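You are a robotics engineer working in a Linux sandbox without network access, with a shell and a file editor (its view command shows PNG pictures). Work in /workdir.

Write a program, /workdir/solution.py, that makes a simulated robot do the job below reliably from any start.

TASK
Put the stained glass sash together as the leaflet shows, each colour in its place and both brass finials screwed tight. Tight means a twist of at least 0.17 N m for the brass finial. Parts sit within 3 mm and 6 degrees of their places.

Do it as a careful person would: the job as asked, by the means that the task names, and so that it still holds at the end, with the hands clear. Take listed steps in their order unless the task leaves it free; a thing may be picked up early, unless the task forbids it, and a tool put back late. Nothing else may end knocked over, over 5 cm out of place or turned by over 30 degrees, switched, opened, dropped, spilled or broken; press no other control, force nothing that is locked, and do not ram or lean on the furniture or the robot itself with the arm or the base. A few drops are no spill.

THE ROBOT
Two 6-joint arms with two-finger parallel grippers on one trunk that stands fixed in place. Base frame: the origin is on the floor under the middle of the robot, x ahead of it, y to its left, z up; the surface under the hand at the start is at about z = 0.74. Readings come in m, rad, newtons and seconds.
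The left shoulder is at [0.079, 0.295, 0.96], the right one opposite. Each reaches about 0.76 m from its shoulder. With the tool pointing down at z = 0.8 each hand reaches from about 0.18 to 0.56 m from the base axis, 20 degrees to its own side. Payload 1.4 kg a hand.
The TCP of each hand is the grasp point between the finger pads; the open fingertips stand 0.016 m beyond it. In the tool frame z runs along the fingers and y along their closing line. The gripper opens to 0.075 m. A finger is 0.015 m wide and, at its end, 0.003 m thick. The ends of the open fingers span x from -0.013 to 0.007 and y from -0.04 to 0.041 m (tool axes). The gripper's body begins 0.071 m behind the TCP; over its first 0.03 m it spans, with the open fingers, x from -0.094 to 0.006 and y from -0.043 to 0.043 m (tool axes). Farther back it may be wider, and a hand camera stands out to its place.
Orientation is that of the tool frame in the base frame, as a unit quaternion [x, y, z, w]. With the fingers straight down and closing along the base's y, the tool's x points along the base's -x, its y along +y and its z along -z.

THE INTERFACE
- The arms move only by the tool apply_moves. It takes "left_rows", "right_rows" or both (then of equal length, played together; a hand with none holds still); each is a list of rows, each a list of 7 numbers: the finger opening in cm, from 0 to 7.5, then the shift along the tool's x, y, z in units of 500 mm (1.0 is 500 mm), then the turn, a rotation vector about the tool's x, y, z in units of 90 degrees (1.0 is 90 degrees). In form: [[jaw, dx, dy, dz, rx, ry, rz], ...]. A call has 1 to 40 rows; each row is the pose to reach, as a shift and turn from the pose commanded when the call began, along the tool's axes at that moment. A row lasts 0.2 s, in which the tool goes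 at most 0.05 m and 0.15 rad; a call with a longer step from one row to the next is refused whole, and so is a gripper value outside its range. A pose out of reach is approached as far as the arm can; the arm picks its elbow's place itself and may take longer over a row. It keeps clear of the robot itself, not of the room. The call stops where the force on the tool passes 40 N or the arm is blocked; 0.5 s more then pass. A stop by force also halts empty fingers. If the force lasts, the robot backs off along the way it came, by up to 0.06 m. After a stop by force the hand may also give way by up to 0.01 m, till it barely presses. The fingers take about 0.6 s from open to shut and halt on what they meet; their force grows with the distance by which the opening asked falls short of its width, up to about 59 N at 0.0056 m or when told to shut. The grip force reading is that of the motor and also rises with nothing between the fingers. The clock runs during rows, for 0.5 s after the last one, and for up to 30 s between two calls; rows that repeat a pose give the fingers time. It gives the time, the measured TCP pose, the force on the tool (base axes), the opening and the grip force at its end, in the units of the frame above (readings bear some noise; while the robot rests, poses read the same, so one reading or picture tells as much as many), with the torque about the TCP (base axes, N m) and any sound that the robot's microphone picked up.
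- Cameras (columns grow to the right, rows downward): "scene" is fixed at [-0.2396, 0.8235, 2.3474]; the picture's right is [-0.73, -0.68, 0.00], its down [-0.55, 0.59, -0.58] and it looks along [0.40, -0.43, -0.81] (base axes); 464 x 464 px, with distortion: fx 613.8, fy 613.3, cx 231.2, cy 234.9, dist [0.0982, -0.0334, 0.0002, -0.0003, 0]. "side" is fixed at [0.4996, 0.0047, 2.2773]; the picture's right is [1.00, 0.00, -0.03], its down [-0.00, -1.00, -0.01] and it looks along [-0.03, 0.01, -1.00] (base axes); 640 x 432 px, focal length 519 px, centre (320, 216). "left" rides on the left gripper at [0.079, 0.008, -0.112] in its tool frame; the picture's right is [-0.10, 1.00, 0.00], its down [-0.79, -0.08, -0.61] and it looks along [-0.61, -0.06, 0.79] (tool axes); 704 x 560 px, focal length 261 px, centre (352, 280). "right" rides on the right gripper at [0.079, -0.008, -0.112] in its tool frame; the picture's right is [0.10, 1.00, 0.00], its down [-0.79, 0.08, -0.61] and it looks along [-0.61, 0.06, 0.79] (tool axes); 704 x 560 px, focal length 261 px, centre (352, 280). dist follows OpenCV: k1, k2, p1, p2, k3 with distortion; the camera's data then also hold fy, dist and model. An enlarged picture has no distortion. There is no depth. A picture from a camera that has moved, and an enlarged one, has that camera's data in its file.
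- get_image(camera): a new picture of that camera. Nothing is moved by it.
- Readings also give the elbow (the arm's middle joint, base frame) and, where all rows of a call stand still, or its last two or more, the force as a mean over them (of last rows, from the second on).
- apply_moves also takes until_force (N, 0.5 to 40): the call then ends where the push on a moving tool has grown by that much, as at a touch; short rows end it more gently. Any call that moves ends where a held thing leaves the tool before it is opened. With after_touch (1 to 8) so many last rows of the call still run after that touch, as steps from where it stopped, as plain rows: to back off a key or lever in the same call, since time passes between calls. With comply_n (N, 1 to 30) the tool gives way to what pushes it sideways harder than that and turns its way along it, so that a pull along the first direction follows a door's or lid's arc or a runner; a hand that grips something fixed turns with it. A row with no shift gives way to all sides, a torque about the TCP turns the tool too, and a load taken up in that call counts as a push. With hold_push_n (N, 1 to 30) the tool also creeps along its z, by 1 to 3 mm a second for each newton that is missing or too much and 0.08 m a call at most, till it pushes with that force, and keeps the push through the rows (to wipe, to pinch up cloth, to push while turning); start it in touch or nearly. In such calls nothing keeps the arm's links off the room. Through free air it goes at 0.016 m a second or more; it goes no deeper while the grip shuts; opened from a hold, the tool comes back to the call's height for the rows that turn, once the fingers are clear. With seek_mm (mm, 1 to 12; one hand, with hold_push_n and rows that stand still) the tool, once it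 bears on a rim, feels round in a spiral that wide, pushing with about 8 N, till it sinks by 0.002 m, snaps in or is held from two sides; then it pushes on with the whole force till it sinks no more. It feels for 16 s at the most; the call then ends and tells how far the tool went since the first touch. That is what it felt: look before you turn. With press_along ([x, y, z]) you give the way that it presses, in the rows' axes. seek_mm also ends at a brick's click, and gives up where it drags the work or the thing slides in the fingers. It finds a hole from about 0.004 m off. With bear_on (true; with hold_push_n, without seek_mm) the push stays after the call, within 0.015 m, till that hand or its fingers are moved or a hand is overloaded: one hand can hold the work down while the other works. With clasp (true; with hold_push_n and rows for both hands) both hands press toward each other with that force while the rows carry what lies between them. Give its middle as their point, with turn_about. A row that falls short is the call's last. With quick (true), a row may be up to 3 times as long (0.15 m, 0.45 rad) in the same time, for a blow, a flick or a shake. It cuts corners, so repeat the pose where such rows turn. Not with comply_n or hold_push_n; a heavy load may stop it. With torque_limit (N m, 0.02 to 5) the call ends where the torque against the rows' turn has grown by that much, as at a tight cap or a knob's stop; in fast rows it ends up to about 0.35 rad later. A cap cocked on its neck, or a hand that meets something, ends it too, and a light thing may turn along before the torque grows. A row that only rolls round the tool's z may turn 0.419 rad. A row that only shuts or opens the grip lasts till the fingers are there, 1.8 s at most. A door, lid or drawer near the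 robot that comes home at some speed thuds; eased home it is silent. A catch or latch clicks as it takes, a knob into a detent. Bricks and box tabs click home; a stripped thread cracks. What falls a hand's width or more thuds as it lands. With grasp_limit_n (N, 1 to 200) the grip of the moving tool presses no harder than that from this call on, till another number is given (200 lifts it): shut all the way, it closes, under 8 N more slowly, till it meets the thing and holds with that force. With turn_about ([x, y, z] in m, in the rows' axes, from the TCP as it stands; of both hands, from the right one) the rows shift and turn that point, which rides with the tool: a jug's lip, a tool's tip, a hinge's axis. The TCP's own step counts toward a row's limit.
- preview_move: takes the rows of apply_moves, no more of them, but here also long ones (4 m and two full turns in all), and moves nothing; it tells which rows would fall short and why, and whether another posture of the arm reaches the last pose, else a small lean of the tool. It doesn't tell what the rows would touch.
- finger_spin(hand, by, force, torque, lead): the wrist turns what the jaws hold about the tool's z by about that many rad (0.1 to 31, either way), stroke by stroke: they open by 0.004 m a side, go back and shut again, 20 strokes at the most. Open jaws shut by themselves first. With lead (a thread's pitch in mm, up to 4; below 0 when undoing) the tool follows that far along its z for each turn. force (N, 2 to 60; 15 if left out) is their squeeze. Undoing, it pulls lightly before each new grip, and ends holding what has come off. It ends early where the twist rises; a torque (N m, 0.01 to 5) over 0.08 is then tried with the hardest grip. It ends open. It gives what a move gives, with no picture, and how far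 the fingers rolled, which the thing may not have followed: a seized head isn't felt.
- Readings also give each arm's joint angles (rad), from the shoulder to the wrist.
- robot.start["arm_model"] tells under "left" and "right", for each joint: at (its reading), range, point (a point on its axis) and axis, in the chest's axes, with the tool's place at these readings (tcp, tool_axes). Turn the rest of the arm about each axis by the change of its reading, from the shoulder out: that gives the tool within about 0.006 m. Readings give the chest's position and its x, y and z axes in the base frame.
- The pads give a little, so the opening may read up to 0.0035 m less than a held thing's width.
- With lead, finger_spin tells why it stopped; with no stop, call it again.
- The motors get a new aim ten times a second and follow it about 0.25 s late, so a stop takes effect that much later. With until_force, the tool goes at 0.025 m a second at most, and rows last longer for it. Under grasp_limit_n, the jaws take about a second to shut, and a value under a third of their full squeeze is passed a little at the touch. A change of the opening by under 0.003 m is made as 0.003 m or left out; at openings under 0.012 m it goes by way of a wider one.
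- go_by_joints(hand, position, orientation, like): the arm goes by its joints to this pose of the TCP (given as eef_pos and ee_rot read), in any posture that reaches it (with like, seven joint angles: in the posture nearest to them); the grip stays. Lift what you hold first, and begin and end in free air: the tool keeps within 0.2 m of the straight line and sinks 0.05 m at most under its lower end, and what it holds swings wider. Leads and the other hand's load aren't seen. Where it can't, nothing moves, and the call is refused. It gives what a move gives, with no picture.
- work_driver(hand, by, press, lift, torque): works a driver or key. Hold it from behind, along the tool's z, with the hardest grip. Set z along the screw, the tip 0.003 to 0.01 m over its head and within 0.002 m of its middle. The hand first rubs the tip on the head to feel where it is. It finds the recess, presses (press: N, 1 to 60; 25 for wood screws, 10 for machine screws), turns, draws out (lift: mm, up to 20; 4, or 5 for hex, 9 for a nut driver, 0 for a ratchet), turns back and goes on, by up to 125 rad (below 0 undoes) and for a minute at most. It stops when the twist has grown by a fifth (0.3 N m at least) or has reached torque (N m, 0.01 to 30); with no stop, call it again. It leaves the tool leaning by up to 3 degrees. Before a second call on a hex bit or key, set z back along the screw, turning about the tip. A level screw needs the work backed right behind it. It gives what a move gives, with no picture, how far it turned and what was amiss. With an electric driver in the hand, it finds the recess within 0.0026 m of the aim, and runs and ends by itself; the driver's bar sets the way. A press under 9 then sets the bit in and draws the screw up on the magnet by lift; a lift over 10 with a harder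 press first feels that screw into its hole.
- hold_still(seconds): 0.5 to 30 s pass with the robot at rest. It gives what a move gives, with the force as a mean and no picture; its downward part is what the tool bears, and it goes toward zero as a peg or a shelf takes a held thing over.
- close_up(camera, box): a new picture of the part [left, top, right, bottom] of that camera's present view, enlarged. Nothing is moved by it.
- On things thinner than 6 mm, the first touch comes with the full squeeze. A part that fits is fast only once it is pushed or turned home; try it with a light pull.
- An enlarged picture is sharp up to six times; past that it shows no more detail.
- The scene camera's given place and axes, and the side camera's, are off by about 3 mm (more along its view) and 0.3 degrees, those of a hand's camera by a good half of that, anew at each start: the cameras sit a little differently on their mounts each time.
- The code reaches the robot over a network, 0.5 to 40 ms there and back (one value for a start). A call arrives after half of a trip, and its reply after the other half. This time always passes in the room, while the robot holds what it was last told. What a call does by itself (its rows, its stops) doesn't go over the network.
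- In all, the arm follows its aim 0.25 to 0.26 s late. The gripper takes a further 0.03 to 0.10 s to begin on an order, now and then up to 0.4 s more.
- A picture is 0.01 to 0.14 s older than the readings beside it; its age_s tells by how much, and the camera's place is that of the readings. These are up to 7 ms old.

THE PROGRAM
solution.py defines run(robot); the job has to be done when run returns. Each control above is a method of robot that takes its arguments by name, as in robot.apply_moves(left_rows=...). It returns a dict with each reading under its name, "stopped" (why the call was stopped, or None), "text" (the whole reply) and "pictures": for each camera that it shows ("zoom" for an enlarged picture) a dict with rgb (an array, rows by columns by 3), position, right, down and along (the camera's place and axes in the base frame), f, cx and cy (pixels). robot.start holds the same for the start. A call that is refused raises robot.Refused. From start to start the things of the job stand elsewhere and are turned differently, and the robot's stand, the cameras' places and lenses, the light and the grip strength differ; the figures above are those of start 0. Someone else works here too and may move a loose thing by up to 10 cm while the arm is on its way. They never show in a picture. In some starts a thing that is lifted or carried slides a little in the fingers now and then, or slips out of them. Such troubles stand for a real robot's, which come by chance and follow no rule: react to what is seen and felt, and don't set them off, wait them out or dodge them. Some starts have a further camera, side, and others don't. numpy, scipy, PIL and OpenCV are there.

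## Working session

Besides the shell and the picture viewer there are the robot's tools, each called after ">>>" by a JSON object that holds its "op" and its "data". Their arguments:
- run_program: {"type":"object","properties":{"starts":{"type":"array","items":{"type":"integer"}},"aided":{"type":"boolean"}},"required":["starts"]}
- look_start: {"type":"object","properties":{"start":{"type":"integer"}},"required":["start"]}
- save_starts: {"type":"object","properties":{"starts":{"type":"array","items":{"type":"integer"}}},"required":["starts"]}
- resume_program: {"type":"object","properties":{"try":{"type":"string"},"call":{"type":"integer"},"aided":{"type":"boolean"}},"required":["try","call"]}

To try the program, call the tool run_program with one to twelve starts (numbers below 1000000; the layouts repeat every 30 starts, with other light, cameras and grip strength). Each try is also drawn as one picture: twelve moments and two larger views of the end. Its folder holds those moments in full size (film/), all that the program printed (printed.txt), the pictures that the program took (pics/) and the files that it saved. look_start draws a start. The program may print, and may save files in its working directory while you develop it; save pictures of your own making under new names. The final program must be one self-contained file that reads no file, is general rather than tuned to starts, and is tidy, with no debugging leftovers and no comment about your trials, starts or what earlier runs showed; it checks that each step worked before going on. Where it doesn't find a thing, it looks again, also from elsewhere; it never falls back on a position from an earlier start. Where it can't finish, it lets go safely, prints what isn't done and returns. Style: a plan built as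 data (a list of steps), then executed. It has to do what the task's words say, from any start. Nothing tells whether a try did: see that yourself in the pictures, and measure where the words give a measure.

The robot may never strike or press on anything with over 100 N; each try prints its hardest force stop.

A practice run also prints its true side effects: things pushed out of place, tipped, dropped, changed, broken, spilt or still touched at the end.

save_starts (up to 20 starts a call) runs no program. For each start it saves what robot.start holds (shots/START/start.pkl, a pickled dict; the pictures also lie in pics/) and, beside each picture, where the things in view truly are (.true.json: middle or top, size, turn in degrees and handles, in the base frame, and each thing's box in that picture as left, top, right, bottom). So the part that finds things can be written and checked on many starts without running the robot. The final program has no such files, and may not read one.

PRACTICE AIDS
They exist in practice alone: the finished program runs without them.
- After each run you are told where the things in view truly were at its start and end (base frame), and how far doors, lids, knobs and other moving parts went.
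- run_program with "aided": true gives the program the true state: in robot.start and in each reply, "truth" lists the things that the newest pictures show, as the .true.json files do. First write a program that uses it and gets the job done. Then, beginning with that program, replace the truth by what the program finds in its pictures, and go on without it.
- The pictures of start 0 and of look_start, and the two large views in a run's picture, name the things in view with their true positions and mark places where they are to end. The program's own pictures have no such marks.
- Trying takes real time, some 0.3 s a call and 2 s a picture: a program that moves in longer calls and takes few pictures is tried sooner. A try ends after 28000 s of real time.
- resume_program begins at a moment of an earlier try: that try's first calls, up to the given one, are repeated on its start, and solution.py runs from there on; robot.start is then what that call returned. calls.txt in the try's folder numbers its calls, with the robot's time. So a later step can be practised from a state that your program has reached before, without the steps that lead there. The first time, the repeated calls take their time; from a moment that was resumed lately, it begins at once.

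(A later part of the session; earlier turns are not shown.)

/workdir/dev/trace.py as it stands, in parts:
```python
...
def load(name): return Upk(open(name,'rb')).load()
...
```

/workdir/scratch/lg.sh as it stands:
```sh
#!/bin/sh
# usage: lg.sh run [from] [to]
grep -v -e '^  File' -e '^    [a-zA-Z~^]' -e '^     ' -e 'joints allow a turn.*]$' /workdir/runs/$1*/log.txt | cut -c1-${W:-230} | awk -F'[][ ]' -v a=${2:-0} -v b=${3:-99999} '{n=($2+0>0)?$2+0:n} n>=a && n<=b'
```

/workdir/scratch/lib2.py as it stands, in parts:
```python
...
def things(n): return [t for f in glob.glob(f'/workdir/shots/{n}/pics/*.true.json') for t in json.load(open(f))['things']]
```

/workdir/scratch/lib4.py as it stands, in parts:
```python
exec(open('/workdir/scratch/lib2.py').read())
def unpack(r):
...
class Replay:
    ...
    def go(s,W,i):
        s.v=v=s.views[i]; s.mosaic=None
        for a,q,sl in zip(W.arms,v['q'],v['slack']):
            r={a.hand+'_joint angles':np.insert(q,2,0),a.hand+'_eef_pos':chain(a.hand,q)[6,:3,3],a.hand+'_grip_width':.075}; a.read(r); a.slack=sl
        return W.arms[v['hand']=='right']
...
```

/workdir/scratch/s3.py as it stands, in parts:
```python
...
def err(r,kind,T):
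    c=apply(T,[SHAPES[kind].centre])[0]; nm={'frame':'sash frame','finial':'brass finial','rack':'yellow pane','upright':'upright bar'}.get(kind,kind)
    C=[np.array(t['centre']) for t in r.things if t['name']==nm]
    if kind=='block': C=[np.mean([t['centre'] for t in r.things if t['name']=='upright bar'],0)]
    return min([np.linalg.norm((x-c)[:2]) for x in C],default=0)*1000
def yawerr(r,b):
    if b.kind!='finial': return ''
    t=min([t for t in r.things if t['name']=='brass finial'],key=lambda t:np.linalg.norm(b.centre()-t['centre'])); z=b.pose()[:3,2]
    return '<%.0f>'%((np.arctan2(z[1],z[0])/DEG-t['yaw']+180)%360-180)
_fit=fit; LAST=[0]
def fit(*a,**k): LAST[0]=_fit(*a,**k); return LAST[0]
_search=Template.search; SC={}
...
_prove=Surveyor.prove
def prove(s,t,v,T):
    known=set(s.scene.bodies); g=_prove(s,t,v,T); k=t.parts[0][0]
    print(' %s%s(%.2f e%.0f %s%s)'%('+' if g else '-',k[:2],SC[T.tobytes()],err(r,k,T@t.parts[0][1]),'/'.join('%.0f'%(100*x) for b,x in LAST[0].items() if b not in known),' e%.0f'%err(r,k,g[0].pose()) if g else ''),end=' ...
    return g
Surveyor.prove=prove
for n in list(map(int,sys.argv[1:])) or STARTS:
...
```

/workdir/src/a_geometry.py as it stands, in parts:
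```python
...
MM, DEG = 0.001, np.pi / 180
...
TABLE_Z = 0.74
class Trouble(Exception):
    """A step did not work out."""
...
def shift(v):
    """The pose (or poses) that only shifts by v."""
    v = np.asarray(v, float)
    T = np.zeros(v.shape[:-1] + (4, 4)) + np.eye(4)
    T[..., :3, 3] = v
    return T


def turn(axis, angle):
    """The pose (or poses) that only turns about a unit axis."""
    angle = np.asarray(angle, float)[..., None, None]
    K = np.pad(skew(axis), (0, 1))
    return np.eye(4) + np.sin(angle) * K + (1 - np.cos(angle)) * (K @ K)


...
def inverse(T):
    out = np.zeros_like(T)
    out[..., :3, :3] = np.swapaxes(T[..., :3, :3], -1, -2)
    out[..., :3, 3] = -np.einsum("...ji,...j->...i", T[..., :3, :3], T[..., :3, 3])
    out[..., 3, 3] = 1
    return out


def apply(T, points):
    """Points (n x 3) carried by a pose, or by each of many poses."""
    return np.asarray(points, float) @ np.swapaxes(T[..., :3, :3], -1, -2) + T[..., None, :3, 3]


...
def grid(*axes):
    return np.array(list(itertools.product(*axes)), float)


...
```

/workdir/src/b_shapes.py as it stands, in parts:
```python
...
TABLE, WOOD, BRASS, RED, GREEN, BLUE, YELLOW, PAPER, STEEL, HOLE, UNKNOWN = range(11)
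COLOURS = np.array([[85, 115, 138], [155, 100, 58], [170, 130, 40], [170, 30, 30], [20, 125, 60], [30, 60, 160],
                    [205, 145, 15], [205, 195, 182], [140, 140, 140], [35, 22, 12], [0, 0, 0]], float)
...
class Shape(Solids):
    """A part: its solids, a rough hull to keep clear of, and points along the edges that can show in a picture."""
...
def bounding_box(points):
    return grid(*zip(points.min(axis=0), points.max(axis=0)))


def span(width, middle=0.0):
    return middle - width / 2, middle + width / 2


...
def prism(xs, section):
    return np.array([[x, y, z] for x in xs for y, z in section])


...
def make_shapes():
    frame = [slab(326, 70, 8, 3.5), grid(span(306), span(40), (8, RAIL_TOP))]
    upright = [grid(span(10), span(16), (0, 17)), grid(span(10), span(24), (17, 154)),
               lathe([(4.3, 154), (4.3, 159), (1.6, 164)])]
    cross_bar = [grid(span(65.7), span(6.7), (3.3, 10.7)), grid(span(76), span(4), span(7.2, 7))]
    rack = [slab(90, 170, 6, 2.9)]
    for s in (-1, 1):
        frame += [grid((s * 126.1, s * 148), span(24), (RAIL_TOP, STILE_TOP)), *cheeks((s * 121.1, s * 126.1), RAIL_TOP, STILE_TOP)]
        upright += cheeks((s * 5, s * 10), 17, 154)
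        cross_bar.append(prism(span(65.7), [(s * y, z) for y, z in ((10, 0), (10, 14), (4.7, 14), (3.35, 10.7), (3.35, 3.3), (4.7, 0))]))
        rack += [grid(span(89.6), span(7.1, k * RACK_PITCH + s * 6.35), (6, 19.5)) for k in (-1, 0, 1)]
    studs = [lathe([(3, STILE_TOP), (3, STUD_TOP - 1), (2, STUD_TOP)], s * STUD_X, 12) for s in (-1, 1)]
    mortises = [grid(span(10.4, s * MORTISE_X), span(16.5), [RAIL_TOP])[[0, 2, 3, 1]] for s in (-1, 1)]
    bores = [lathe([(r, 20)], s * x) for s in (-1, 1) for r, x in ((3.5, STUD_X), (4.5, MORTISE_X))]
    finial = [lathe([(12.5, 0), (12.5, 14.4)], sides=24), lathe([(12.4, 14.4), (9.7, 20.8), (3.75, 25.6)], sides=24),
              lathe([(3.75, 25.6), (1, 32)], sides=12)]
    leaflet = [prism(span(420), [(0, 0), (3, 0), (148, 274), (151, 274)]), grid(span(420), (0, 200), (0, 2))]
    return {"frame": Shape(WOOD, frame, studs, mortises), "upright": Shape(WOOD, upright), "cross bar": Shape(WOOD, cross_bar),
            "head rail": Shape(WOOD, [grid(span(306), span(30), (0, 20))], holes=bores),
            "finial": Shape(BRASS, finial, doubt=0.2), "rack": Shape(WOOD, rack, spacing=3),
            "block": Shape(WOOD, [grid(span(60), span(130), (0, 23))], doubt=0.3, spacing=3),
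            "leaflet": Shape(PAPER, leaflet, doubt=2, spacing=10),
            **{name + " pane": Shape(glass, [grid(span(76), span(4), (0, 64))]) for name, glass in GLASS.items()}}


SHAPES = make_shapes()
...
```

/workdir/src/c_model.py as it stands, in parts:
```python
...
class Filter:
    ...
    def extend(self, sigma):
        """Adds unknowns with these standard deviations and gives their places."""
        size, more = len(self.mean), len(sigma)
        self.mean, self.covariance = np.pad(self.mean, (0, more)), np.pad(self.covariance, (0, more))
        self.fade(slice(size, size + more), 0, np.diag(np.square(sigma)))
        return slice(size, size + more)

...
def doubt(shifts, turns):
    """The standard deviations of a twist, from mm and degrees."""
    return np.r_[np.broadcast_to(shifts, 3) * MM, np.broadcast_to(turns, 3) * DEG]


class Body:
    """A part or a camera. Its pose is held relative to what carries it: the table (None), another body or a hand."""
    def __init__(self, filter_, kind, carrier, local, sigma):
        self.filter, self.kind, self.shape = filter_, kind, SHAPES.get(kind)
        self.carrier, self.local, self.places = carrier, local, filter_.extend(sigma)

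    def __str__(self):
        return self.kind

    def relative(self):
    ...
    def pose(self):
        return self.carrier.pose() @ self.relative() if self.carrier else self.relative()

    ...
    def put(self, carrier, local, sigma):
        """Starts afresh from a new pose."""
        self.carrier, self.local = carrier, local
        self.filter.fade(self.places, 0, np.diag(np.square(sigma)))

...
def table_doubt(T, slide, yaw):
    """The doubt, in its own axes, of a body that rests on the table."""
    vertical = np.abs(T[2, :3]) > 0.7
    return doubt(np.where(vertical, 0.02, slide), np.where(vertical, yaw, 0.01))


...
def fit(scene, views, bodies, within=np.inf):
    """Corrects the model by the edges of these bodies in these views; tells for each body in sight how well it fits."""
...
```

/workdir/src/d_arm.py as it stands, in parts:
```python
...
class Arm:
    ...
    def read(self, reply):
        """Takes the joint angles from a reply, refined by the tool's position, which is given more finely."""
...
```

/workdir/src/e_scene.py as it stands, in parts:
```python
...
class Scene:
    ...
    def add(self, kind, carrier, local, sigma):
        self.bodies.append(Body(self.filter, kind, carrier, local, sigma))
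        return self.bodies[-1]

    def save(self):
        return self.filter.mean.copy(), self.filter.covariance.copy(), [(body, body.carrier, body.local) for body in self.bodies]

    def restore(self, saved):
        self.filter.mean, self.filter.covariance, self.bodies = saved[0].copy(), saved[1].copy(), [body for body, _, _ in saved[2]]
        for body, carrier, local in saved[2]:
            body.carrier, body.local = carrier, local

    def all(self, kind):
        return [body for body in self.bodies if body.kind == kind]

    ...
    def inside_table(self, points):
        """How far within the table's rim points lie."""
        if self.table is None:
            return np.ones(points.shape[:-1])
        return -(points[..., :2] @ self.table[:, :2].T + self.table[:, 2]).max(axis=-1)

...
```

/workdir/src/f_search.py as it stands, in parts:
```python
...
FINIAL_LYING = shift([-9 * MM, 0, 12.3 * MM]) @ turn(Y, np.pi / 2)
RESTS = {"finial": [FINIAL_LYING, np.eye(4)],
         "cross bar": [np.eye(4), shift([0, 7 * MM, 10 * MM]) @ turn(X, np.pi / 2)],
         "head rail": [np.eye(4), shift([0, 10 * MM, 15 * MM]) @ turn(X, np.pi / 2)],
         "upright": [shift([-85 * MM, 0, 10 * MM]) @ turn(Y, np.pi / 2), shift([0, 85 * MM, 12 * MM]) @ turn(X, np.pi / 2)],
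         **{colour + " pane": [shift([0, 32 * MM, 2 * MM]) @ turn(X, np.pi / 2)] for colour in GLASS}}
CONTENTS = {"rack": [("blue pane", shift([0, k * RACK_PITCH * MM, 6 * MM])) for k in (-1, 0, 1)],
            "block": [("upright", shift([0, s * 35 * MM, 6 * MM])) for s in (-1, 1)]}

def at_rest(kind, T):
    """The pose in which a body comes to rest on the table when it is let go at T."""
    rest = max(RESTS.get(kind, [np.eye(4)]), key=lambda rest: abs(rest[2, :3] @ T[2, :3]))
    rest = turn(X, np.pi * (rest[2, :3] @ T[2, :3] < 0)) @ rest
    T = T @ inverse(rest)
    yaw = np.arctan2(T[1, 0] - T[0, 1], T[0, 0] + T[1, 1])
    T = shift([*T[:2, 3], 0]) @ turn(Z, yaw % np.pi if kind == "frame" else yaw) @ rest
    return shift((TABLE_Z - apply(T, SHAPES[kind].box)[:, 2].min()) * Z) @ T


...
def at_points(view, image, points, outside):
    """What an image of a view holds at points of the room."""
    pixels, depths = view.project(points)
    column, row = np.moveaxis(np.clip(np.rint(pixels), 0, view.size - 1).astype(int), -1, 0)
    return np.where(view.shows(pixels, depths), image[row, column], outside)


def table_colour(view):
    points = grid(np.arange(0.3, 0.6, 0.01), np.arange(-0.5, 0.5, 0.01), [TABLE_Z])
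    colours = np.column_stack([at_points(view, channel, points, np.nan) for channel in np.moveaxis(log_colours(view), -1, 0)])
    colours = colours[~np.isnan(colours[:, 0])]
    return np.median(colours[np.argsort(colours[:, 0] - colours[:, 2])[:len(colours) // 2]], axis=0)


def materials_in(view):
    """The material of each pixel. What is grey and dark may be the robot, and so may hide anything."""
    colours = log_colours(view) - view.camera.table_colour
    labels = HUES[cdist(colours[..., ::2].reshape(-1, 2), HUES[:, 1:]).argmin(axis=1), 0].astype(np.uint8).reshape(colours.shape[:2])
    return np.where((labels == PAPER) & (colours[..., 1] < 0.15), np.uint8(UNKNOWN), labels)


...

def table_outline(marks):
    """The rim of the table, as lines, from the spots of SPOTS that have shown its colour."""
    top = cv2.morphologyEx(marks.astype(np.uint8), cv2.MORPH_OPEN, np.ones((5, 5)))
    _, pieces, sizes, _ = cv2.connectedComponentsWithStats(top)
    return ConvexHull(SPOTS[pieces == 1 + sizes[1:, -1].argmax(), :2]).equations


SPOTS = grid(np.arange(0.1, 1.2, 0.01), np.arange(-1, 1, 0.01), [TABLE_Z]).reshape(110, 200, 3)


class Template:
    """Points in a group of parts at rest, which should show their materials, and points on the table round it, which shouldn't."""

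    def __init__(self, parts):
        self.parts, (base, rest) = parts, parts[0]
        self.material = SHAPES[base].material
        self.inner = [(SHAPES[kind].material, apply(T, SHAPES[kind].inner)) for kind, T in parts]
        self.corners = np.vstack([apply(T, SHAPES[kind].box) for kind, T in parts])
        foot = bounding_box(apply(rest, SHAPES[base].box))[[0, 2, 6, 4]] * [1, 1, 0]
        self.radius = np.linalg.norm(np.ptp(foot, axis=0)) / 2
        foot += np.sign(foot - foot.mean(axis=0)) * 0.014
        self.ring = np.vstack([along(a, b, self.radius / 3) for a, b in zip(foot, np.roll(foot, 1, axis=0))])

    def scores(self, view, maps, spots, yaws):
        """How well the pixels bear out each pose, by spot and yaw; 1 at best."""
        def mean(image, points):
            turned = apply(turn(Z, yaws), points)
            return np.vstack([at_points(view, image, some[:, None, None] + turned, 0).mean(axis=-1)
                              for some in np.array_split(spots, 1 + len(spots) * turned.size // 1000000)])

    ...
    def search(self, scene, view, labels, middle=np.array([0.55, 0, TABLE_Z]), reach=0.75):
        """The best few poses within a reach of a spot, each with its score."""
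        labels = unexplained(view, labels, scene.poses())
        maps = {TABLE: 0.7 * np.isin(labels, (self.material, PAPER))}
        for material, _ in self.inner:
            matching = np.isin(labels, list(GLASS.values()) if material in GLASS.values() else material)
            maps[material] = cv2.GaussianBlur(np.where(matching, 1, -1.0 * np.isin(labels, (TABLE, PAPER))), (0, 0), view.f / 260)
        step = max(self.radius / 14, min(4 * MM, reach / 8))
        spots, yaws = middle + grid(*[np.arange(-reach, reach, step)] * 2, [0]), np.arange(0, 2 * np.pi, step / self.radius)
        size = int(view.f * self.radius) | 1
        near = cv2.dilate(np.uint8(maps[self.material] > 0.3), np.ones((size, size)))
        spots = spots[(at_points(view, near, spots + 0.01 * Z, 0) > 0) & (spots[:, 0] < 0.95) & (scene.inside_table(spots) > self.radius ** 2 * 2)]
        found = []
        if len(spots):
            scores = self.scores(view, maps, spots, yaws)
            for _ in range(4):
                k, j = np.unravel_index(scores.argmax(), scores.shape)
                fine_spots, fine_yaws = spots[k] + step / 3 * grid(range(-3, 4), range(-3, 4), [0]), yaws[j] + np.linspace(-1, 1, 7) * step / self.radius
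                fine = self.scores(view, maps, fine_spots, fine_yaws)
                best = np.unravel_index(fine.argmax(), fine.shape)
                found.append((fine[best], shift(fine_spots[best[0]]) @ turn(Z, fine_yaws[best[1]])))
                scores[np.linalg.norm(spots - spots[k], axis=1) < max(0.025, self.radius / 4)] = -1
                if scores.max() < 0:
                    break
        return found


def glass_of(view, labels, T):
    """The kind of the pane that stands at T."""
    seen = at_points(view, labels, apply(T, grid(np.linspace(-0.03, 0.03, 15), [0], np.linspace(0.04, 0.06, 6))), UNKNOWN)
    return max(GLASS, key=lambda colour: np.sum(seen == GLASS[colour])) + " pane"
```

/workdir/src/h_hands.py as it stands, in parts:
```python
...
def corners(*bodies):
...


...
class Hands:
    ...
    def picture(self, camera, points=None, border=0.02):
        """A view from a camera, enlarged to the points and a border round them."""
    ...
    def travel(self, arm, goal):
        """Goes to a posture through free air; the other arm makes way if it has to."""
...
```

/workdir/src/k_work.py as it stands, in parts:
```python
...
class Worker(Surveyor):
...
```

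View /tmp/s36.png

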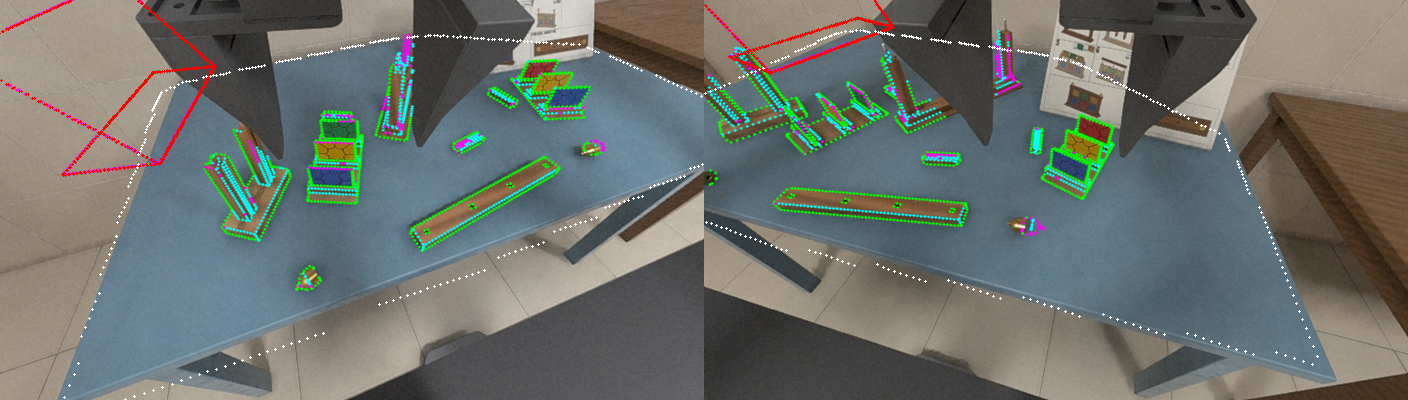

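View /tmp/s33.png

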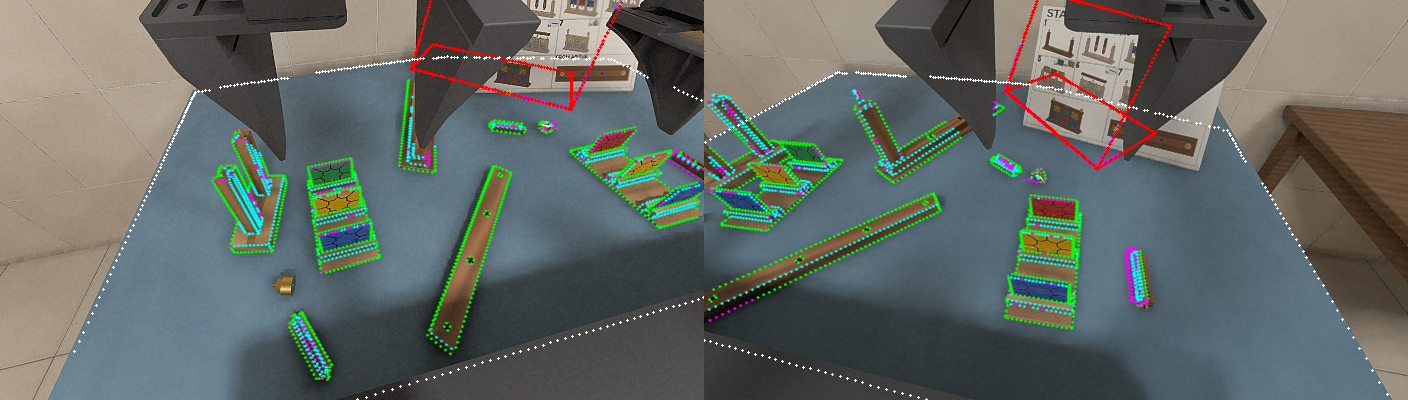

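```bash
cd /workdir && cat scratch/lib2.py scratch/mo.py; python -c "
import json,glob
for t in json.load(open('shots/6/pics/000_scene.true.json'))['things']: print({k:v for k,v in t.items() if k!='box'})
"
```

```text
import glob
for f in sorted(glob.glob('/workdir/src/[a-y]_*.py'))+['/workdir/dev/devlib.py']: exec(compile(open(f).read(),f,'exec'))
class Stub:
    def __init__(s,n): s.start=pickle.load(open(f'/workdir/shots/{n}/start.pkl','rb'))
def things(n): return [t for f in glob.glob(f'/workdir/shots/{n}/pics/*.true.json') for t in json.load(open(f))['things']]
import sys,cv2,numpy as np
# usage: mo.py out cols scale files...
out,cols,sc=sys.argv[1],int(sys.argv[2]),float(sys.argv[3])
ims=[]
for f in sys.argv[4:]:
    rot=f.endswith(':r'); f=f[:-2] if rot else f
    im=cv2.imread(f)
    if rot: im=im[::-1,::-1].copy()
    im=cv2.resize(im,None,fx=sc,fy=sc,interpolation=cv2.INTER_AREA if sc<1 else cv2.INTER_CUBIC)
    cv2.putText(im,f.split('/')[-1][:-4],(3,14),0,0.5,(0,255,255),1); ims.append(im)
H=max(i.shape[0] for i in ims);W=max(i.shape[1] for i in ims)
ims=[cv2.copyMakeBorder(i,0,H-i.shape[0],0,W-i.shape[1],0) for i in ims]
while len(ims)%cols: ims.append(ims[0]*0)
cv2.imwrite(out,np.vstack([np.hstack(ims[i:i+cols]) for i in range(0,len(ims),cols)]))
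{'name': 'sash frame', 'centre': [0.651, 0.03, 0.837], 'size': [0.326, 0.07, 0.195], 'yaw': 143.0, 'tilt': 0, 'foot_top_z': [0.74, 0.935]}
{'name': 'upright bar', 'centre': [0.42, 0.428, 0.828], 'size': [0.02, 0.024, 0.164], 'yaw': -120.0, 'tilt': 0, 'foot_top_z': [0.746, 0.91]}
{'name': 'upright bar', 'centre': [0.48, 0.393, 0.828], 'size': [0.02, 0.024, 0.164], 'yaw': -120.0, 'tilt': 0, 'foot_top_z': [0.746, 0.91]}
{'name': 'blue pane', 'centre': [0.432, 0.279, 0.778], 'size': [0.076, 0.004, 0.064], 'yaw': -112.0, 'tilt': 0, 'foot_top_z': [0.746, 0.81]}
{'name': 'red pane', 'centre': [0.582, -0.313, 0.778], 'size': [0.076, 0.004, 0.064], 'yaw': -107.0, 'tilt': 0, 'foot_top_z': [0.746, 0.81]}
{'name': 'blue pane', 'centre': [0.467, -0.278, 0.778], 'size': [0.076, 0.004, 0.064], 'yaw': -107.0, 'tilt': 0, 'foot_top_z': [0.746, 0.81]}
{'name': 'yellow pane', 'centre': [0.524, -0.296, 0.778], 'size': [0.076, 0.004, 0.064], 'yaw': -107.0, 'tilt': 0, 'foot_top_z': [0.746, 0.81]}
{'name': 'green pane', 'centre': [0.543, 0.234, 0.778], 'size': [0.076, 0.004, 0.064], 'yaw': -112.0, 'tilt': 0, 'foot_top_z': [0.746, 0.81]}
{'name': 'yellow pane', 'centre': [0.487, 0.257, 0.778], 'size': [0.076, 0.004, 0.064], 'yaw': -112.0, 'tilt': 0, 'foot_top_z': [0.746, 0.81]}
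{'name': 'cross bar', 'centre': [0.628, 0.22, 0.747], 'size': [0.076, 0.02, 0.014], 'yaw': 66.0, 'tilt': 0, 'foot_top_z': [0.74, 0.754]}
{'name': 'cross bar', 'centre': [0.448, -0.02, 0.747], 'size': [0.076, 0.02, 0.014], 'yaw': -79.0, 'tilt': 0, 'foot_top_z': [0.74, 0.754]}
{'name': 'cross bar', 'centre': [0.554, -0.193, 0.747], 'size': [0.076, 0.02, 0.014], 'yaw': -169.0, 'tilt': 0, 'foot_top_z': [0.74, 0.754]}
{'name': 'head rail', 'centre': [0.322, 0.028, 0.75], 'size': [0.306, 0.03, 0.02], 'yaw': 99.0, 'tilt': 0, 'foot_top_z': [0.74, 0.76]}
{'name': 'brass finial', 'centre': [0.294, 0.352, 0.752], 'size': [0.025, 0.025, 0.032], 'yaw': 134.0, 'tilt': 90, 'foot_top_z': [0.74, 0.765]}
{'name': 'brass finial', 'centre': [0.348, -0.215, 0.752], 'size': [0.025, 0.025, 0.032], 'yaw': 92.0, 'tilt': 90, 'foot_top_z': [0.74, 0.765]}
{'name': 'mullion block', 'centre': [0.45, 0.41, 0.751], 'size': [0.06, 0.13, 0.023], 'yaw': -120.0, 'tilt': 0, 'foot_top_z': [0.74, 0.763]}
```

```bash
cd /workdir && W=260 scratch/lg.sh 019 | grep -v -e settle -e '  look' | awk 'NR>16 && NR<50' | cut -c1-250
```

```text
[286 503s w262] stroke 5 rolled 3.23 F [4.2 1.4 2. ] T [-0.04  0.06  0.08] lag [ -5. -15.   8.  -2.   6.   7.] tool [-0.98  0.38 21.66]
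[290 508s w270] seat [-0.37  0.08  2.39  0.04  0.34 -0.03] [('sash f', [0.342, -0.002, 0.837], -70.0, 0), ('brass ', [0.388, -0.13, 0.942], -168.0, 0)]
[294 519s w289] stroke 6 rolled 3.23 F [3.6 2.6 1. ] T [-0.09  0.06  0.05] lag [ -5. -14.   8.   3.   3.   9.] tool [-0.64 -0.31 21.57]
[298 524s w296] seat [-0.38  0.15  1.85 -0.15  0.4   0.38] [('sash f', [0.342, -0.002, 0.837], -71.0, 0), ('brass ', [0.388, -0.13, 0.941], -5.0, 0)]
[303 536s w315] stroke 7 rolled 3.23 F [4.3 1.8 0.7] T [0.   0.1  0.06] lag [ -6. -13.   8.  -0.  -0.   3.] tool [-1.16 -0.53 21.35]
[307 540s w322] seat [-0.42  0.03  1.32 -0.07  0.39  0.02] [('sash f', [0.342, -0.002, 0.837], -71.0, 0), ('brass ', [0.388, -0.13, 0.941], 154.0, 0)]
[310 551s w339] stroke 8 rolled 3.22 F [-2.2  1.2 -2.5] T [-0.03 -0.03  0.08] lag [ -6. -11.   4.   5.   5.  10.] tool [-1.39 -0.03 20.44]
[314 556s w346] seat [-0.35 -0.11  0.73  0.14  0.24  0.28] [('sash f', [0.342, -0.002, 0.837], -71.0, 0), ('brass ', [0.388, -0.13, 0.94], -44.0, 0)]
[316 567s w366] stroke 9 rolled 3.23 F [2.9 0.3 0.4] T [ 0.08 -0.13  0.06] lag [ -6. -16.   9.  -3.  -1.   8.] tool [-0.41 -0.1  19.25]
[320 572s w372] seat [-0.4  -0.07  0.18  0.29  0.19  0.04] [('sash f', [0.342, -0.003, 0.837], -71.0, 0), ('brass ', [0.387, -0.131, 0.939], 116.0, 0)]
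[323 584s w392] stroke 10 rolled 3.19 F [2.6 1.4 0.2] T [ 0.08 -0.1   0.25] lag [ -8. -20.  13.  -4.   1.  36.] tool [ 0.38 -0.08 18.74]
[327 588s w398] seat [-0.33 -0.1  -0.31  0.04  0.21  0.06] [('sash f', [0.341, -0.003, 0.837], -71.0, 0), ('brass ', [0.385, -0.132, 0.939], -56.0, 0)]
[331 594s w404]    ! apply_moves stopped in row 3 (right hand): the torque grew by the amount asked; the commanded pose is now the measured one
[331 594s w404] stroke 11 rolled 0.15 F [0.7 1.6 1.6] T [ 0.09 -0.15 -0.07] lag [0. 0. 0. 0. 0. 0.] tool [ 0.96 -0.87 20.02]
[335 596s w409] seat [-0.29 -0.08 -0.35  0.14  0.04 -0.02] [('sash f', [0.341, -0.003, 0.837], -71.0, 0), ('brass ', [0.385, -0.132, 0.939], -59.0, 0)]
[338 605s w422]    ! apply_moves stopped in row 24 (right hand): the held thing left the tool; the commanded pose is now the measured one
[338 605s w422] stroke 12 rolled 0.92 F [-0.6  2.1  0.7] T [-0.02 -0.04 -0.02] lag [0. 0. 0. 0. 0. 0.] tool [ 6.7  -9.17 20.08]
[342 608s w427] seat [-0.35 -0.13 -0.28 -0.09  0.12 -0.22] [('sash f', [0.341, -0.006, 0.837], -72.0, 0), ('brass ', [0.384, -0.136, 0.939], -60.0, 0)]
[345 617s w440]    ! apply_moves stopped in row 23 (right hand): the held thing left the tool; the commanded pose is now the measured one
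[345 617s w440] stroke 13 rolled 0.94 F [-0.7  1.2 -0.7] T [0.06 0.06 0.01] lag [0. 0. 0. 0. 0. 0.] tool [ 5.3  -8.88 18.53]
[349 620s w444] seat [-0.4  -0.13 -0.27 -0.06  0.19  0.02] [('sash f', [0.341, -0.011, 0.837], -72.0, 0), ('brass ', [0.383, -0.14, 0.939], -61.0, 0)]
[352 626s w453] {'apply_moves': [91, 347.0799999999999, 817], 'close_up': [36, 23.969999999999995, 0]} cpu 25.781833741
```

```bash
cd /workdir && cat > /tmp/e1.py <<'EOF'
import sys; sys.path.insert(0,'/workdir/scratch'); from sub import sub
sub('src/b_shapes.py','''    leaflet = [prism(span(420), [(0, 0), (3, 0), (148, 274), (151, 274)]), grid(span(420), (0, 200), (0, 2))]
''','')
sub('src/b_shapes.py','''            "leaflet": Shape(PAPER, leaflet, doubt=2, spacing=10),
''','')
sub('src/f_search.py','''def table_outline(marks):
    """The rim of the table, as lines, from the spots of SPOTS that have shown its colour."""
    top = cv2.morphologyEx(marks.astype(np.uint8), cv2.MORPH_OPEN, np.ones((5, 5)))
    _, pieces, sizes, _ = cv2.connectedComponentsWithStats(top)
    return ConvexHull(SPOTS[pieces == 1 + sizes[1:, -1].argmax(), :2]).equations


SPOTS = grid(np.arange(0.1, 1.2, 0.01), np.arange(-1, 1, 0.01), [TABLE_Z]).reshape(110, 200, 3)
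''','''def largest_patch(marks):
    """The spots of SPOTS that make up the largest solid patch of the marked ones."""
    _, pieces, sizes, _ = cv2.connectedComponentsWithStats(cv2.morphologyEx(np.uint8(marks), cv2.MORPH_OPEN, np.ones((4, 4))))
    return SPOTS[pieces == 1 + np.argmax([*sizes[1:, -1], 0])]
''')
sub('src/f_search.py','''def at_rest(kind, T):''','''SPOTS = grid(np.arange(0.1, 1.2, 0.01), np.arange(-1, 1, 0.01), [TABLE_Z]).reshape(110, 200, 3)


def at_rest(kind, T):''')
sub('src/f_search.py',''']}


SPOTS''',''']}
SPOTS''')
sub('src/f_search.py','''    """Points in a group of parts at rest, which should show their materials, and points on the table round it, which shouldn't."""

    def __init__(self, parts):
        self.parts, (base, rest) = parts, parts[0]
        self.material = SHAPES[base].material
        self.inner = [(SHAPES[kind].material, apply(T, SHAPES[kind].inner)) for kind, T in parts]
        self.corners = np.vstack([apply(T, SHAPES[kind].box) for kind, T in parts])
        foot = bounding_box(apply(rest, SHAPES[base].box))[[0, 2, 6, 4]] * [1, 1, 0]
''','''    """Points in a body at rest and in those it carries, which should show their materials, and points round it, which shouldn't."""

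    def __init__(self, group, rest):
        self.group, self.rest, self.material = group, rest, group[0].shape.material
        parts = [(body.shape, rest @ inverse(group[0].pose()) @ body.pose()) for body in group]
        self.inner = [(shape.material, apply(T, shape.inner)) for shape, T in parts]
        self.corners = np.vstack([apply(T, shape.box) for shape, T in parts])
        foot = bounding_box(self.corners[:8])[[0, 2, 6, 4]] * [1, 1, 0]
''')
sub('src/f_search.py','''        near = cv2.dilate(np.uint8(maps[self.material] > 0.3), np.ones((size, size)))
''','''        near = np.min([cv2.dilate(np.uint8(mask), np.ones((size, size))) for mask in (maps[self.material] > 0.3, labels == TABLE)], axis=0)
''')
EOF
python /tmp/e1.py
cat > src/j_survey.py <<'EOF'


# ---------------------------------------------------------------------------------------------------------------------
# Finding the things on the table.

THINGS = ["frame", "rack", "rack", "block", "head rail"] + 3 * ["cross bar"] + 2 * ["finial"]
LOOKOUTS = np.array([[0.1, -0.3, 1.7, 1.5, np.pi / 2, 0], [0.6, 0, 1.45, 1.5, np.pi / 2, 0], [-0.1, 0.45, 1, 1.5, np.pi / 2, -0.5],
                     [-0.35, 0.05, 1.35, 1.5, np.pi / 2, -0.2], [0.9, 0.4, 1.05, 1.5, np.pi / 2, -0.5],
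                     [-0.3, 0.5, 0.95, 1.5, np.pi / 2, 0.6], [0.3, 0.5, 0.95, 1.5, np.pi / 2, 0.4]])
LIKELY, PROVEN = 0.35, 0.38


class Surveyor(Hands):
    def __init__(self, robot):
        super().__init__(robot)
        self.missing, self.marks = [], []
        for kind in THINGS:
            base = Body(self.scene.filter, kind, None, np.eye(4), doubt(0, 0))
            self.missing.append([base] + [Body(self.scene.filter, name, base, local, doubt([1, 0.4, 0.2], [1.2, 0.4, 1]))
                                          for name, local in CONTENTS.get(kind, [])])

    def lose(self, body):
        """Takes a body out of the scene, with all that it carries, to be searched for."""
        group = [body] + [other for other in self.scene.bodies if other.carrier is body]
        self.scene.bodies = [other for other in self.scene.bodies if other not in group]
        self.missing.append(group)

    def overview(self, arm):
        """A whole view from a hand's camera, fitted to the known bodies, and the materials of its pixels."""
        view = self.picture(arm.camera)
        if arm.camera.table_colour is None:
            arm.camera.table_colour = table_colour(view)
        fit(self.scene, [view], self.scene.bodies)
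        labels = materials_in(view)
        self.marks.append(at_points(view, labels, SPOTS, UNKNOWN))
        self.scene.table = ConvexHull(largest_patch(np.any(np.equal(self.marks[-6:], TABLE), axis=0))[:, :2]).equations
        return view, labels

    def prove(self, template, view, T):
        """Looks closely at a likely pose, and adds the group to the scene if its edges are there."""
        scene, group, base, before = self.scene, template.group, template.group[0], self.scene.save()
        close = self.picture(view.camera, apply(T, template.corners))
        labels, within = materials_in(close), min(0.012, template.radius / 8)
        if template.radius < 0.05:
            T = (template.search(scene, close, labels, T[:3, 3], 0.012) or [(0, T)])[0][1]

        def tried(yaw, views, others):
            scene.restore(before)
            base.put(None, at_rest(base.kind, T @ turn(Z, yaw) @ template.rest), table_doubt(template.rest, 25, 12 if len(yaws) == 1 else 20))
            for pane in group[1:] if base.kind == "rack" else []:
                pane.kind = glass_of(close, labels, pane.pose())
            scene.bodies += group
            supports = fit(scene, views, others + group, within)
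            return min(supports.get(base, 0), np.mean([supports.get(body, 0) for body in group]))

        yaws = np.arange(8) * 45 * DEG if template.rest is FINIAL_LYING else [0]
        yaw = max(yaws, key=lambda yaw: tried(yaw, [close], [])) if len(yaws) > 1 else 0
        if tried(yaw, [view, close], [body for body, _, _ in before[2]]) > PROVEN:
            return True
        scene.restore(before)
        return False

    def look_for_missing(self, arm, fallen):
        """Searches a hand's view for what is missing; what has fallen may lie in any way."""
        view, labels = self.overview(arm)
        absent = set()
        for group in list(self.missing):
            kind = group[0].kind
            for rest in RESTS.get(kind, [np.eye(4)])[:None if fallen else 1] if kind not in absent else []:
                template = Template(group, rest)
                found = template.search(self.scene, view, labels) if template.radius > 0.05 or self.scene.bodies else []
                if any(score > LIKELY and self.prove(template, view, T) for score, T in found):
                    self.missing.remove(group)
                    break
            else:
                absent.add(kind)

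    def look_round(self, least, fallen):
        """Looks from one place after another till nothing is missing."""
        for number, (posture, arm) in enumerate(itertools.product(LOOKOUTS, self.arms)):
            if number >= least and not self.missing:
                return
            self.travel(arm, posture)
            self.look_for_missing(arm, fallen)
        if self.missing:
            raise Trouble("not found: " + ", ".join(group[0].kind for group in self.missing))

    def survey(self):
        """Finds the table, the things on it and the leaflet's stand, which hides a patch of the table."""
        self.look_round(8, False)
        marks = np.array(self.marks[-6:])
        foot = largest_patch((marks == PAPER).any(axis=0) & (marks != TABLE).all(axis=0) & (self.scene.inside_table(SPOTS) > 0))
        if len(foot) > 50:
            stand = self.scene.add("leaflet", None, shift(TABLE_Z * Z), doubt(0, 0))
            stand.shape = Shape(PAPER, [], hull=np.vstack([foot + [0.01, 0, -TABLE_Z], foot + [0.14, 0, 0.28 - TABLE_Z]]))
EOF
grep -n "\.shape\b" src/*.py | wc -l
```

```text
37
```

```bash
cd /workdir && cat > /tmp/e1.py <<'EOF'
import sys; sys.path.insert(0,'/workdir/scratch'); from sub import sub
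sub('src/b_shapes.py','''    return {"frame": Shape(''','''    leaflet = [prism(span(420), [(0, 0), (3, 0), (148, 274), (151, 274)]), grid(span(420), (0, 200), (0, 2))]
    return {"frame": Shape(''')
sub('src/b_shapes.py','''            **{name + " pane"''','''            "leaflet": Shape(PAPER, leaflet, spacing=20),
            **{name + " pane"''')
sub('src/c_model.py','''        self.filter, self.kind, self.shape = filter_, kind, SHAPES.get(kind)
        self.carrier, self.local, self.places = carrier, local, filter_.extend(sigma)

    def __str__(self):
        return self.kind
''','''        self.filter, self.kind, self.carrier, self.local, self.places = filter_, kind, carrier, local, filter_.extend(sigma)

    def __str__(self):
        return self.kind

    @property
    def shape(self):
        return SHAPES[self.kind]
''')
s=open('/workdir/src/j_survey.py').read()
s=s[:s.index('        marks = np.array(self.marks[-6:])')]+'''        marks = np.array(self.marks[2:])
        patch = largest_patch((marks == PAPER).any(axis=0) & (marks != TABLE).all(axis=0) & (self.scene.inside_table(SPOTS) > 0))
        if len(patch) > 50:
            hull = ConvexHull(patch[:, :2])
            front = np.argmin(np.ptp(patch[hull.simplices, 1], axis=1) * hull.equations[:, 0])
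            yaw = np.arctan2(hull.equations[front, 0], -hull.equations[front, 1])
            self.scene.add("leaflet", None, shift(patch[hull.simplices[front]].mean(axis=0)) @ turn(Z, yaw), doubt(0, 0))
'''
s=s.replace('''        self.scene.table = ConvexHull(largest_patch(np.any(np.equal(self.marks[-6:], TABLE), axis=0))[:, :2]).equations
''','''        trusted = np.array(self.marks[min(2, len(self.marks) // 3):])
        self.scene.table = ConvexHull(largest_patch((trusted == TABLE).any(axis=0))[:, :2]).equations
''')
open('/workdir/src/j_survey.py','w').write(s)
s=open('/workdir/scratch/s3.py').read()
a=s.index('def prove('); b=s.index('Surveyor.prove=prove')
s=s[:a]+'''def prove(s,t,v,T):
    FL.clear(); g=_prove(s,t,v,T); k=t.group[0].kind
    print(' %s%s(%.2f e%.0f %s%s)'%('+' if g else '-',k[:2],SC[T.tobytes()],err(r,k,T@t.rest),'|'.join('/'.join('%.0f'%(100*L.get(b,0)) for b in t.group) for L in FL),' e%.0f'%err(r,k,t.group[0].pose())+yawerr(r,t.group[0]) if g else ''),end='') if V else 0
    return g
'''+s[b:]
s=s.replace("def fit(*a,**k): LAST[0]=_fit(*a,**k); return LAST[0]","FL=[]\ndef fit(*a,**k): FL.append(_fit(*a,**k)); return FL[-1]")
open('/workdir/scratch/s3.py','w').write(s)
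EOF
python /tmp/e1.py; export OMP_NUM_THREADS=1; (V=2 python scratch/s3.py 32 33 36 38 > /tmp/a.txt 2>&1 &  V=2 python scratch/s3.py 39 41 43 46 > /tmp/b.txt 2>&1; wait); cat /tmp/a.txt /tmp/b.txt | grep -v '^ v[0-9]$' | cut -c1-420
```

```text
 v0 +fr(0.96 e6 62 e2) +ra(0.63 e1 63/58/63/68 e0) +ra(0.63 e9 61/63/60/60 e5) -bl(0.60 e22 7/9/30) -bl(0.56 e45 0/4/25) -bl(0.45 e68 3/7/42) -bl(0.37 e1082 5/18/1) +he(0.95 e14 67 e1) -cr(0.95 e345 16) +cr(0.79 e4 55 e3) -cr(0.78 e317 11) -cr(0.95 e340 16) -cr(0.82 e334 11) +cr(0.73 e2 59 e7) -cr(0.86 e346 15) -cr(0.75 e325 6) -cr(0.74 e491 10) -cr(0.68 e330 13) -fi(0.63 e11 20|14|14|16|14|31|14|17|32) +fi(0.44 e16 
 v1 -bl(0.71 e1062 3/12/25) -bl(0.64 e1053 3/14/18) +bl(0.59 e19 49/65/54 e7) +cr(0.85 e16 51 e11) -fi(0.52 e23 18|20|17|24|24|4|29|19|32) +fi(0.49 e18 34|40|29|22|29|53|30|23|56 e13<2>)
 32 ok views 8 pics 35 66s fr16 ra12 gr14 ye12 bl11 ra20 re21 ye20 bl19 he13 cr20 cr20 fi15<-4> bl10 up9 up11 cr15 fi17<2> le0 [array([ 0.74, -0.3 ])]

 v0 -fr(0.52 e385 18) +fr(0.45 e8 68 e6) +ra(0.62 e5 65/72/73/61 e4) +ra(0.60 e13 64/50/64/52 e5) -bl(0.67 e313 3/16/9) -bl(0.66 e318 5/13/9) -bl(0.61 e327 4/16/53) -bl(0.63 e312 0/16/25) +he(0.96 e6 61 e2) +cr(0.87 e9 59 e10) -cr(0.79 e346 11) -cr(0.75 e372 14) +cr(0.87 e8 62 e9) -cr(0.79 e346 10) -cr(0.90 e402 4) -cr(0.75 e375 17) -cr(0.82 e320 7) +fi(0.61 e19 27|17|22|30|22|28|24|35|38 e22<95>) -fi(0.66 e16 22|17|
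 v1 -bl(0.65 e21 12/46/25) -bl(0.63 e45 9/41/38) -bl(0.60 e28 14/24/48) -bl(0.64 e1063 5/15/16) -cr(0.93 e333 5) -cr(0.89 e375 5) -cr(0.87 e313 5) -cr(0.82 e288 5)
 v2 -bl(0.54 e1038 6/11/15) +bl(0.57 e26 46/67/65 e15) +cr(0.77 e20 66 e17)
 v3 +fi(0.63 e12 65|35|31|51|57|32|27|33|64 e12<-19>)
 33 ok views 8 pics 40 61s fr12 ra11 bl10 ye11 gr12 ra7 bl6 ye8 re8 he7 cr11 cr11 fi15<92> bl14 up14 up13 cr9 fi12<-20> le0 [array([ 0.64, -0.23])]

 v0 -fr(0.77 e71 22) -fr(0.71 e110 15) +fr(0.70 e51 61 e53) +ra(0.63 e30 67/60/61/61 e43) +ra(0.58 e84 59/58/66/59 e77) +bl(0.76 e46 59/66/68 e51) +he(0.95 e24 72 e66) +cr(0.92 e83 59 e105) +cr(0.83 e146 55 e147) -cr(0.80 e411 3) -cr(0.63 e438 6) -cr(0.62 e415 4) -cr(0.63 e427 6) +fi(0.53 e137 30|18|42|32|30|16|44|42|45 e137<-166>) +fi(0.62 e11 13|41|38|22|21|14|23|25|47 e15<-13>)
 v1 -cr(0.97 e80 13) +cr(0.91 e45 59 e44)
 36 ok views 8 pics 25 49s fr99 ra49 gr60 ye50 bl40 ra136 bl129 ye136 re142 bl33 up27 up38 he69 cr85 cr119 fi110<-169> fi13<-14> cr40 le0 [array([ 0.76, -0.41])]

 v0 +fr(0.83 e51 66 e25) +ra(0.61 e10 68/61/72/71 e11) +bl(0.54 e24 59/63/57 e14) +he(0.93 e39 71 e26) +cr(0.78 e34 57 e33) -cr(0.65 e115 17) -cr(0.62 e119 18) +cr(0.39 e31 39 e30) -cr(0.66 e117 14) -cr(0.63 e121 8) +fi(0.51 e24 26|22|19|16|23|19|26|46|43 e30<-3>) +fi(0.55 e32 37|34|29|55|56|38|24|26|57 e29<6>)
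 v1 +ra(0.60 e32 62/62/63/68 e31) +cr(0.84 e36 65 e33)
 38 ok views 8 pics 22 29s fr17 ra15 gr17 ye15 bl13 bl13 up14 up12 he13 cr20 cr21 fi12<-2> fi14<7> ra19 re21 ye19 bl18 cr20 le0 [array([ 0.62, -0.35])]

 v0 -fr(0.73 e73 19) +fr(0.70 e38 63 e20) +ra(0.60 e33 60/49/56/59 e33) +ra(0.57 e17 65/61/57/59 e17) +bl(0.63 e32 57/66/63 e18) +he(0.95 e20 69 e18) +cr(0.89 e19 52 e7) +cr(0.89 e24 59 e12) -cr(0.51 e19 26) +cr(0.44 e21 63 e18) -fi(0.58 e22 16|4|4|19|9|3|10|11|18) +fi(0.55 e17 22|14|14|36|10|22|13|20|38 e9<-2>)
 v5 -fi(0.36 e628 9|11|15|17|10|15|10|12|18)
 39 FAIL StopIteration() views 8 pics 21 35s fr11 ra14 re14 ye13 bl12 ra11 gr12 ye11 bl10 bl9 up8 up9 he9 cr8 cr7 cr11 fi5<-3> []

 v0 +fr(0.88 e29 65 e4) +ra(0.62 e11 60/48/42/41 e7) +ra(0.60 e6 59/60/63/43 e5) -bl(0.58 e56 2/5/47) -bl(0.50 e52 14/7/26) -bl(0.59 e33 11/13/13) -bl(0.38 e82 2/5/47) -he(0.68 e677 7) -he(0.47 e28 15) -he(0.48 e676 10) -he(0.52 e679 7) +cr(0.94 e3 60 e4) -cr(0.88 e395 16) -cr(0.89 e279 15) -cr(0.79 e308 11) -cr(0.76 e293 6) +fi(0.62 e10 59|39|34|29|47|26|22|47|59 e5<3>)
 v1 +bl(0.73 e12 43/63/52 e2) +he(0.96 e7 72 e4) +cr(0.82 e4 60 e2) +cr(0.78 e0 54 e13)
 v2 +fi(0.68 e6 26|13|26|22|16|49|19|14|49 e11<16>)
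 41 ok views 8 pics 30 49s fr10 ra9 bl8 ye9 re10 ra15 gr16 ye15 bl14 cr10 fi12<3> bl15 up15 up15 he5 cr12 cr14 fi12<16> le0 [array([ 0.73, -0.36])]

 v0 +fr(0.93 e8 64 e6) +ra(0.64 e11 63/60/66/65 e7) +ra(0.62 e8 63/61/64/58 e8) +bl(0.60 e10 57/68/68 e5) +he(0.98 e7 71 e6) +cr(0.93 e10 64 e7) +cr(0.92 e8 65 e7) -cr(0.81 e685 13) -cr(0.74 e736 3) -cr(0.68 e730 23) -cr(0.68 e735 17) +fi(0.79 e20 52|50|0|32|44|63|43|32|63 e11<3>) +fi(0.63 e1 16|10|18|25|20|19|27|51|53 e3<-40>)
 v1 +cr(0.84 e4 56 e7)
 43 ok views 8 pics 22 43s fr7 ra5 gr6 ye6 bl5 ra9 re9 ye9 bl9 bl5 up5 up5 he5 cr4 cr5 fi8<-2> fi4<-40> cr7 le0 [array([ 0.72, -0.24])]

 v0 +fr(0.82 e40 64 e6) +ra(0.64 e6 61/63/65/49 e3) +ra(0.47 e11 60/60/59/54 e10) +bl(0.59 e32 57/60/62 e6) +he(0.94 e6 69 e6) +cr(0.80 e5 56 e6) +cr(0.85 e2 54 e4) +cr(0.61 e6 62 e14) +fi(0.73 e11 53|53|27|14|8|23|24|15|54 e5<-1>) +fi(0.64 e4 20|20|19|56|15|20|18|15|56 e5<-26>)
 46 ok views 8 pics 18 34s fr16 ra21 gr22 ye21 bl20 ra12 re13 ye12 bl10 bl23 up23 up23 he13 cr7 cr18 cr24 fi11<-4> fi16<-27> le0 [array([ 0.7 , -0.42])]
```

```bash
cd /workdir && cat > /tmp/v.py <<'EOF'
exec(open('/workdir/scratch/lib4.py').read())
ims=[]
for n,i in ((39,0),(39,2),(36,1)):
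    r=Replay(n); W=Worker(r); a=r.go(W,i); v,l=W.overview(a)
    lab=COLOURS[l].astype(np.uint8); lab[l==BRASS]=[255,0,255]
    ims.append(np.vstack([v.rgb[:400][::-1,::-1,::-1],lab[:400][::-1,::-1,::-1]]))
cv2.imwrite('/tmp/v.png',np.hstack(ims)[:, :2112]); print([(t['centre'],t['yaw']) for t in things(9) if 'finial' in t['name']])
EOF
python /tmp/v.py; ls runs/020_start36; grep -i -m5 -e finial -e frame runs/020_start36/*.txt | cut -c1-200
```

```text
[([0.404, 0.593, 0.752], 60.0), ([0.255, 0.2, 0.752], 85.0), ([0.404, 0.593, 0.752], 60.0), ([0.255, 0.2, 0.752], 85.0), ([0.404, 0.593, 0.752], 60.0), ([0.255, 0.2, 0.752], 85.0), ([0.404, 0.593, 0.752], 60.0), ([0.255, 0.2, 0.752], 85.0)]
calls.txt
film
film.png
pics
printed.txt
solution.py
survey.pkl
```

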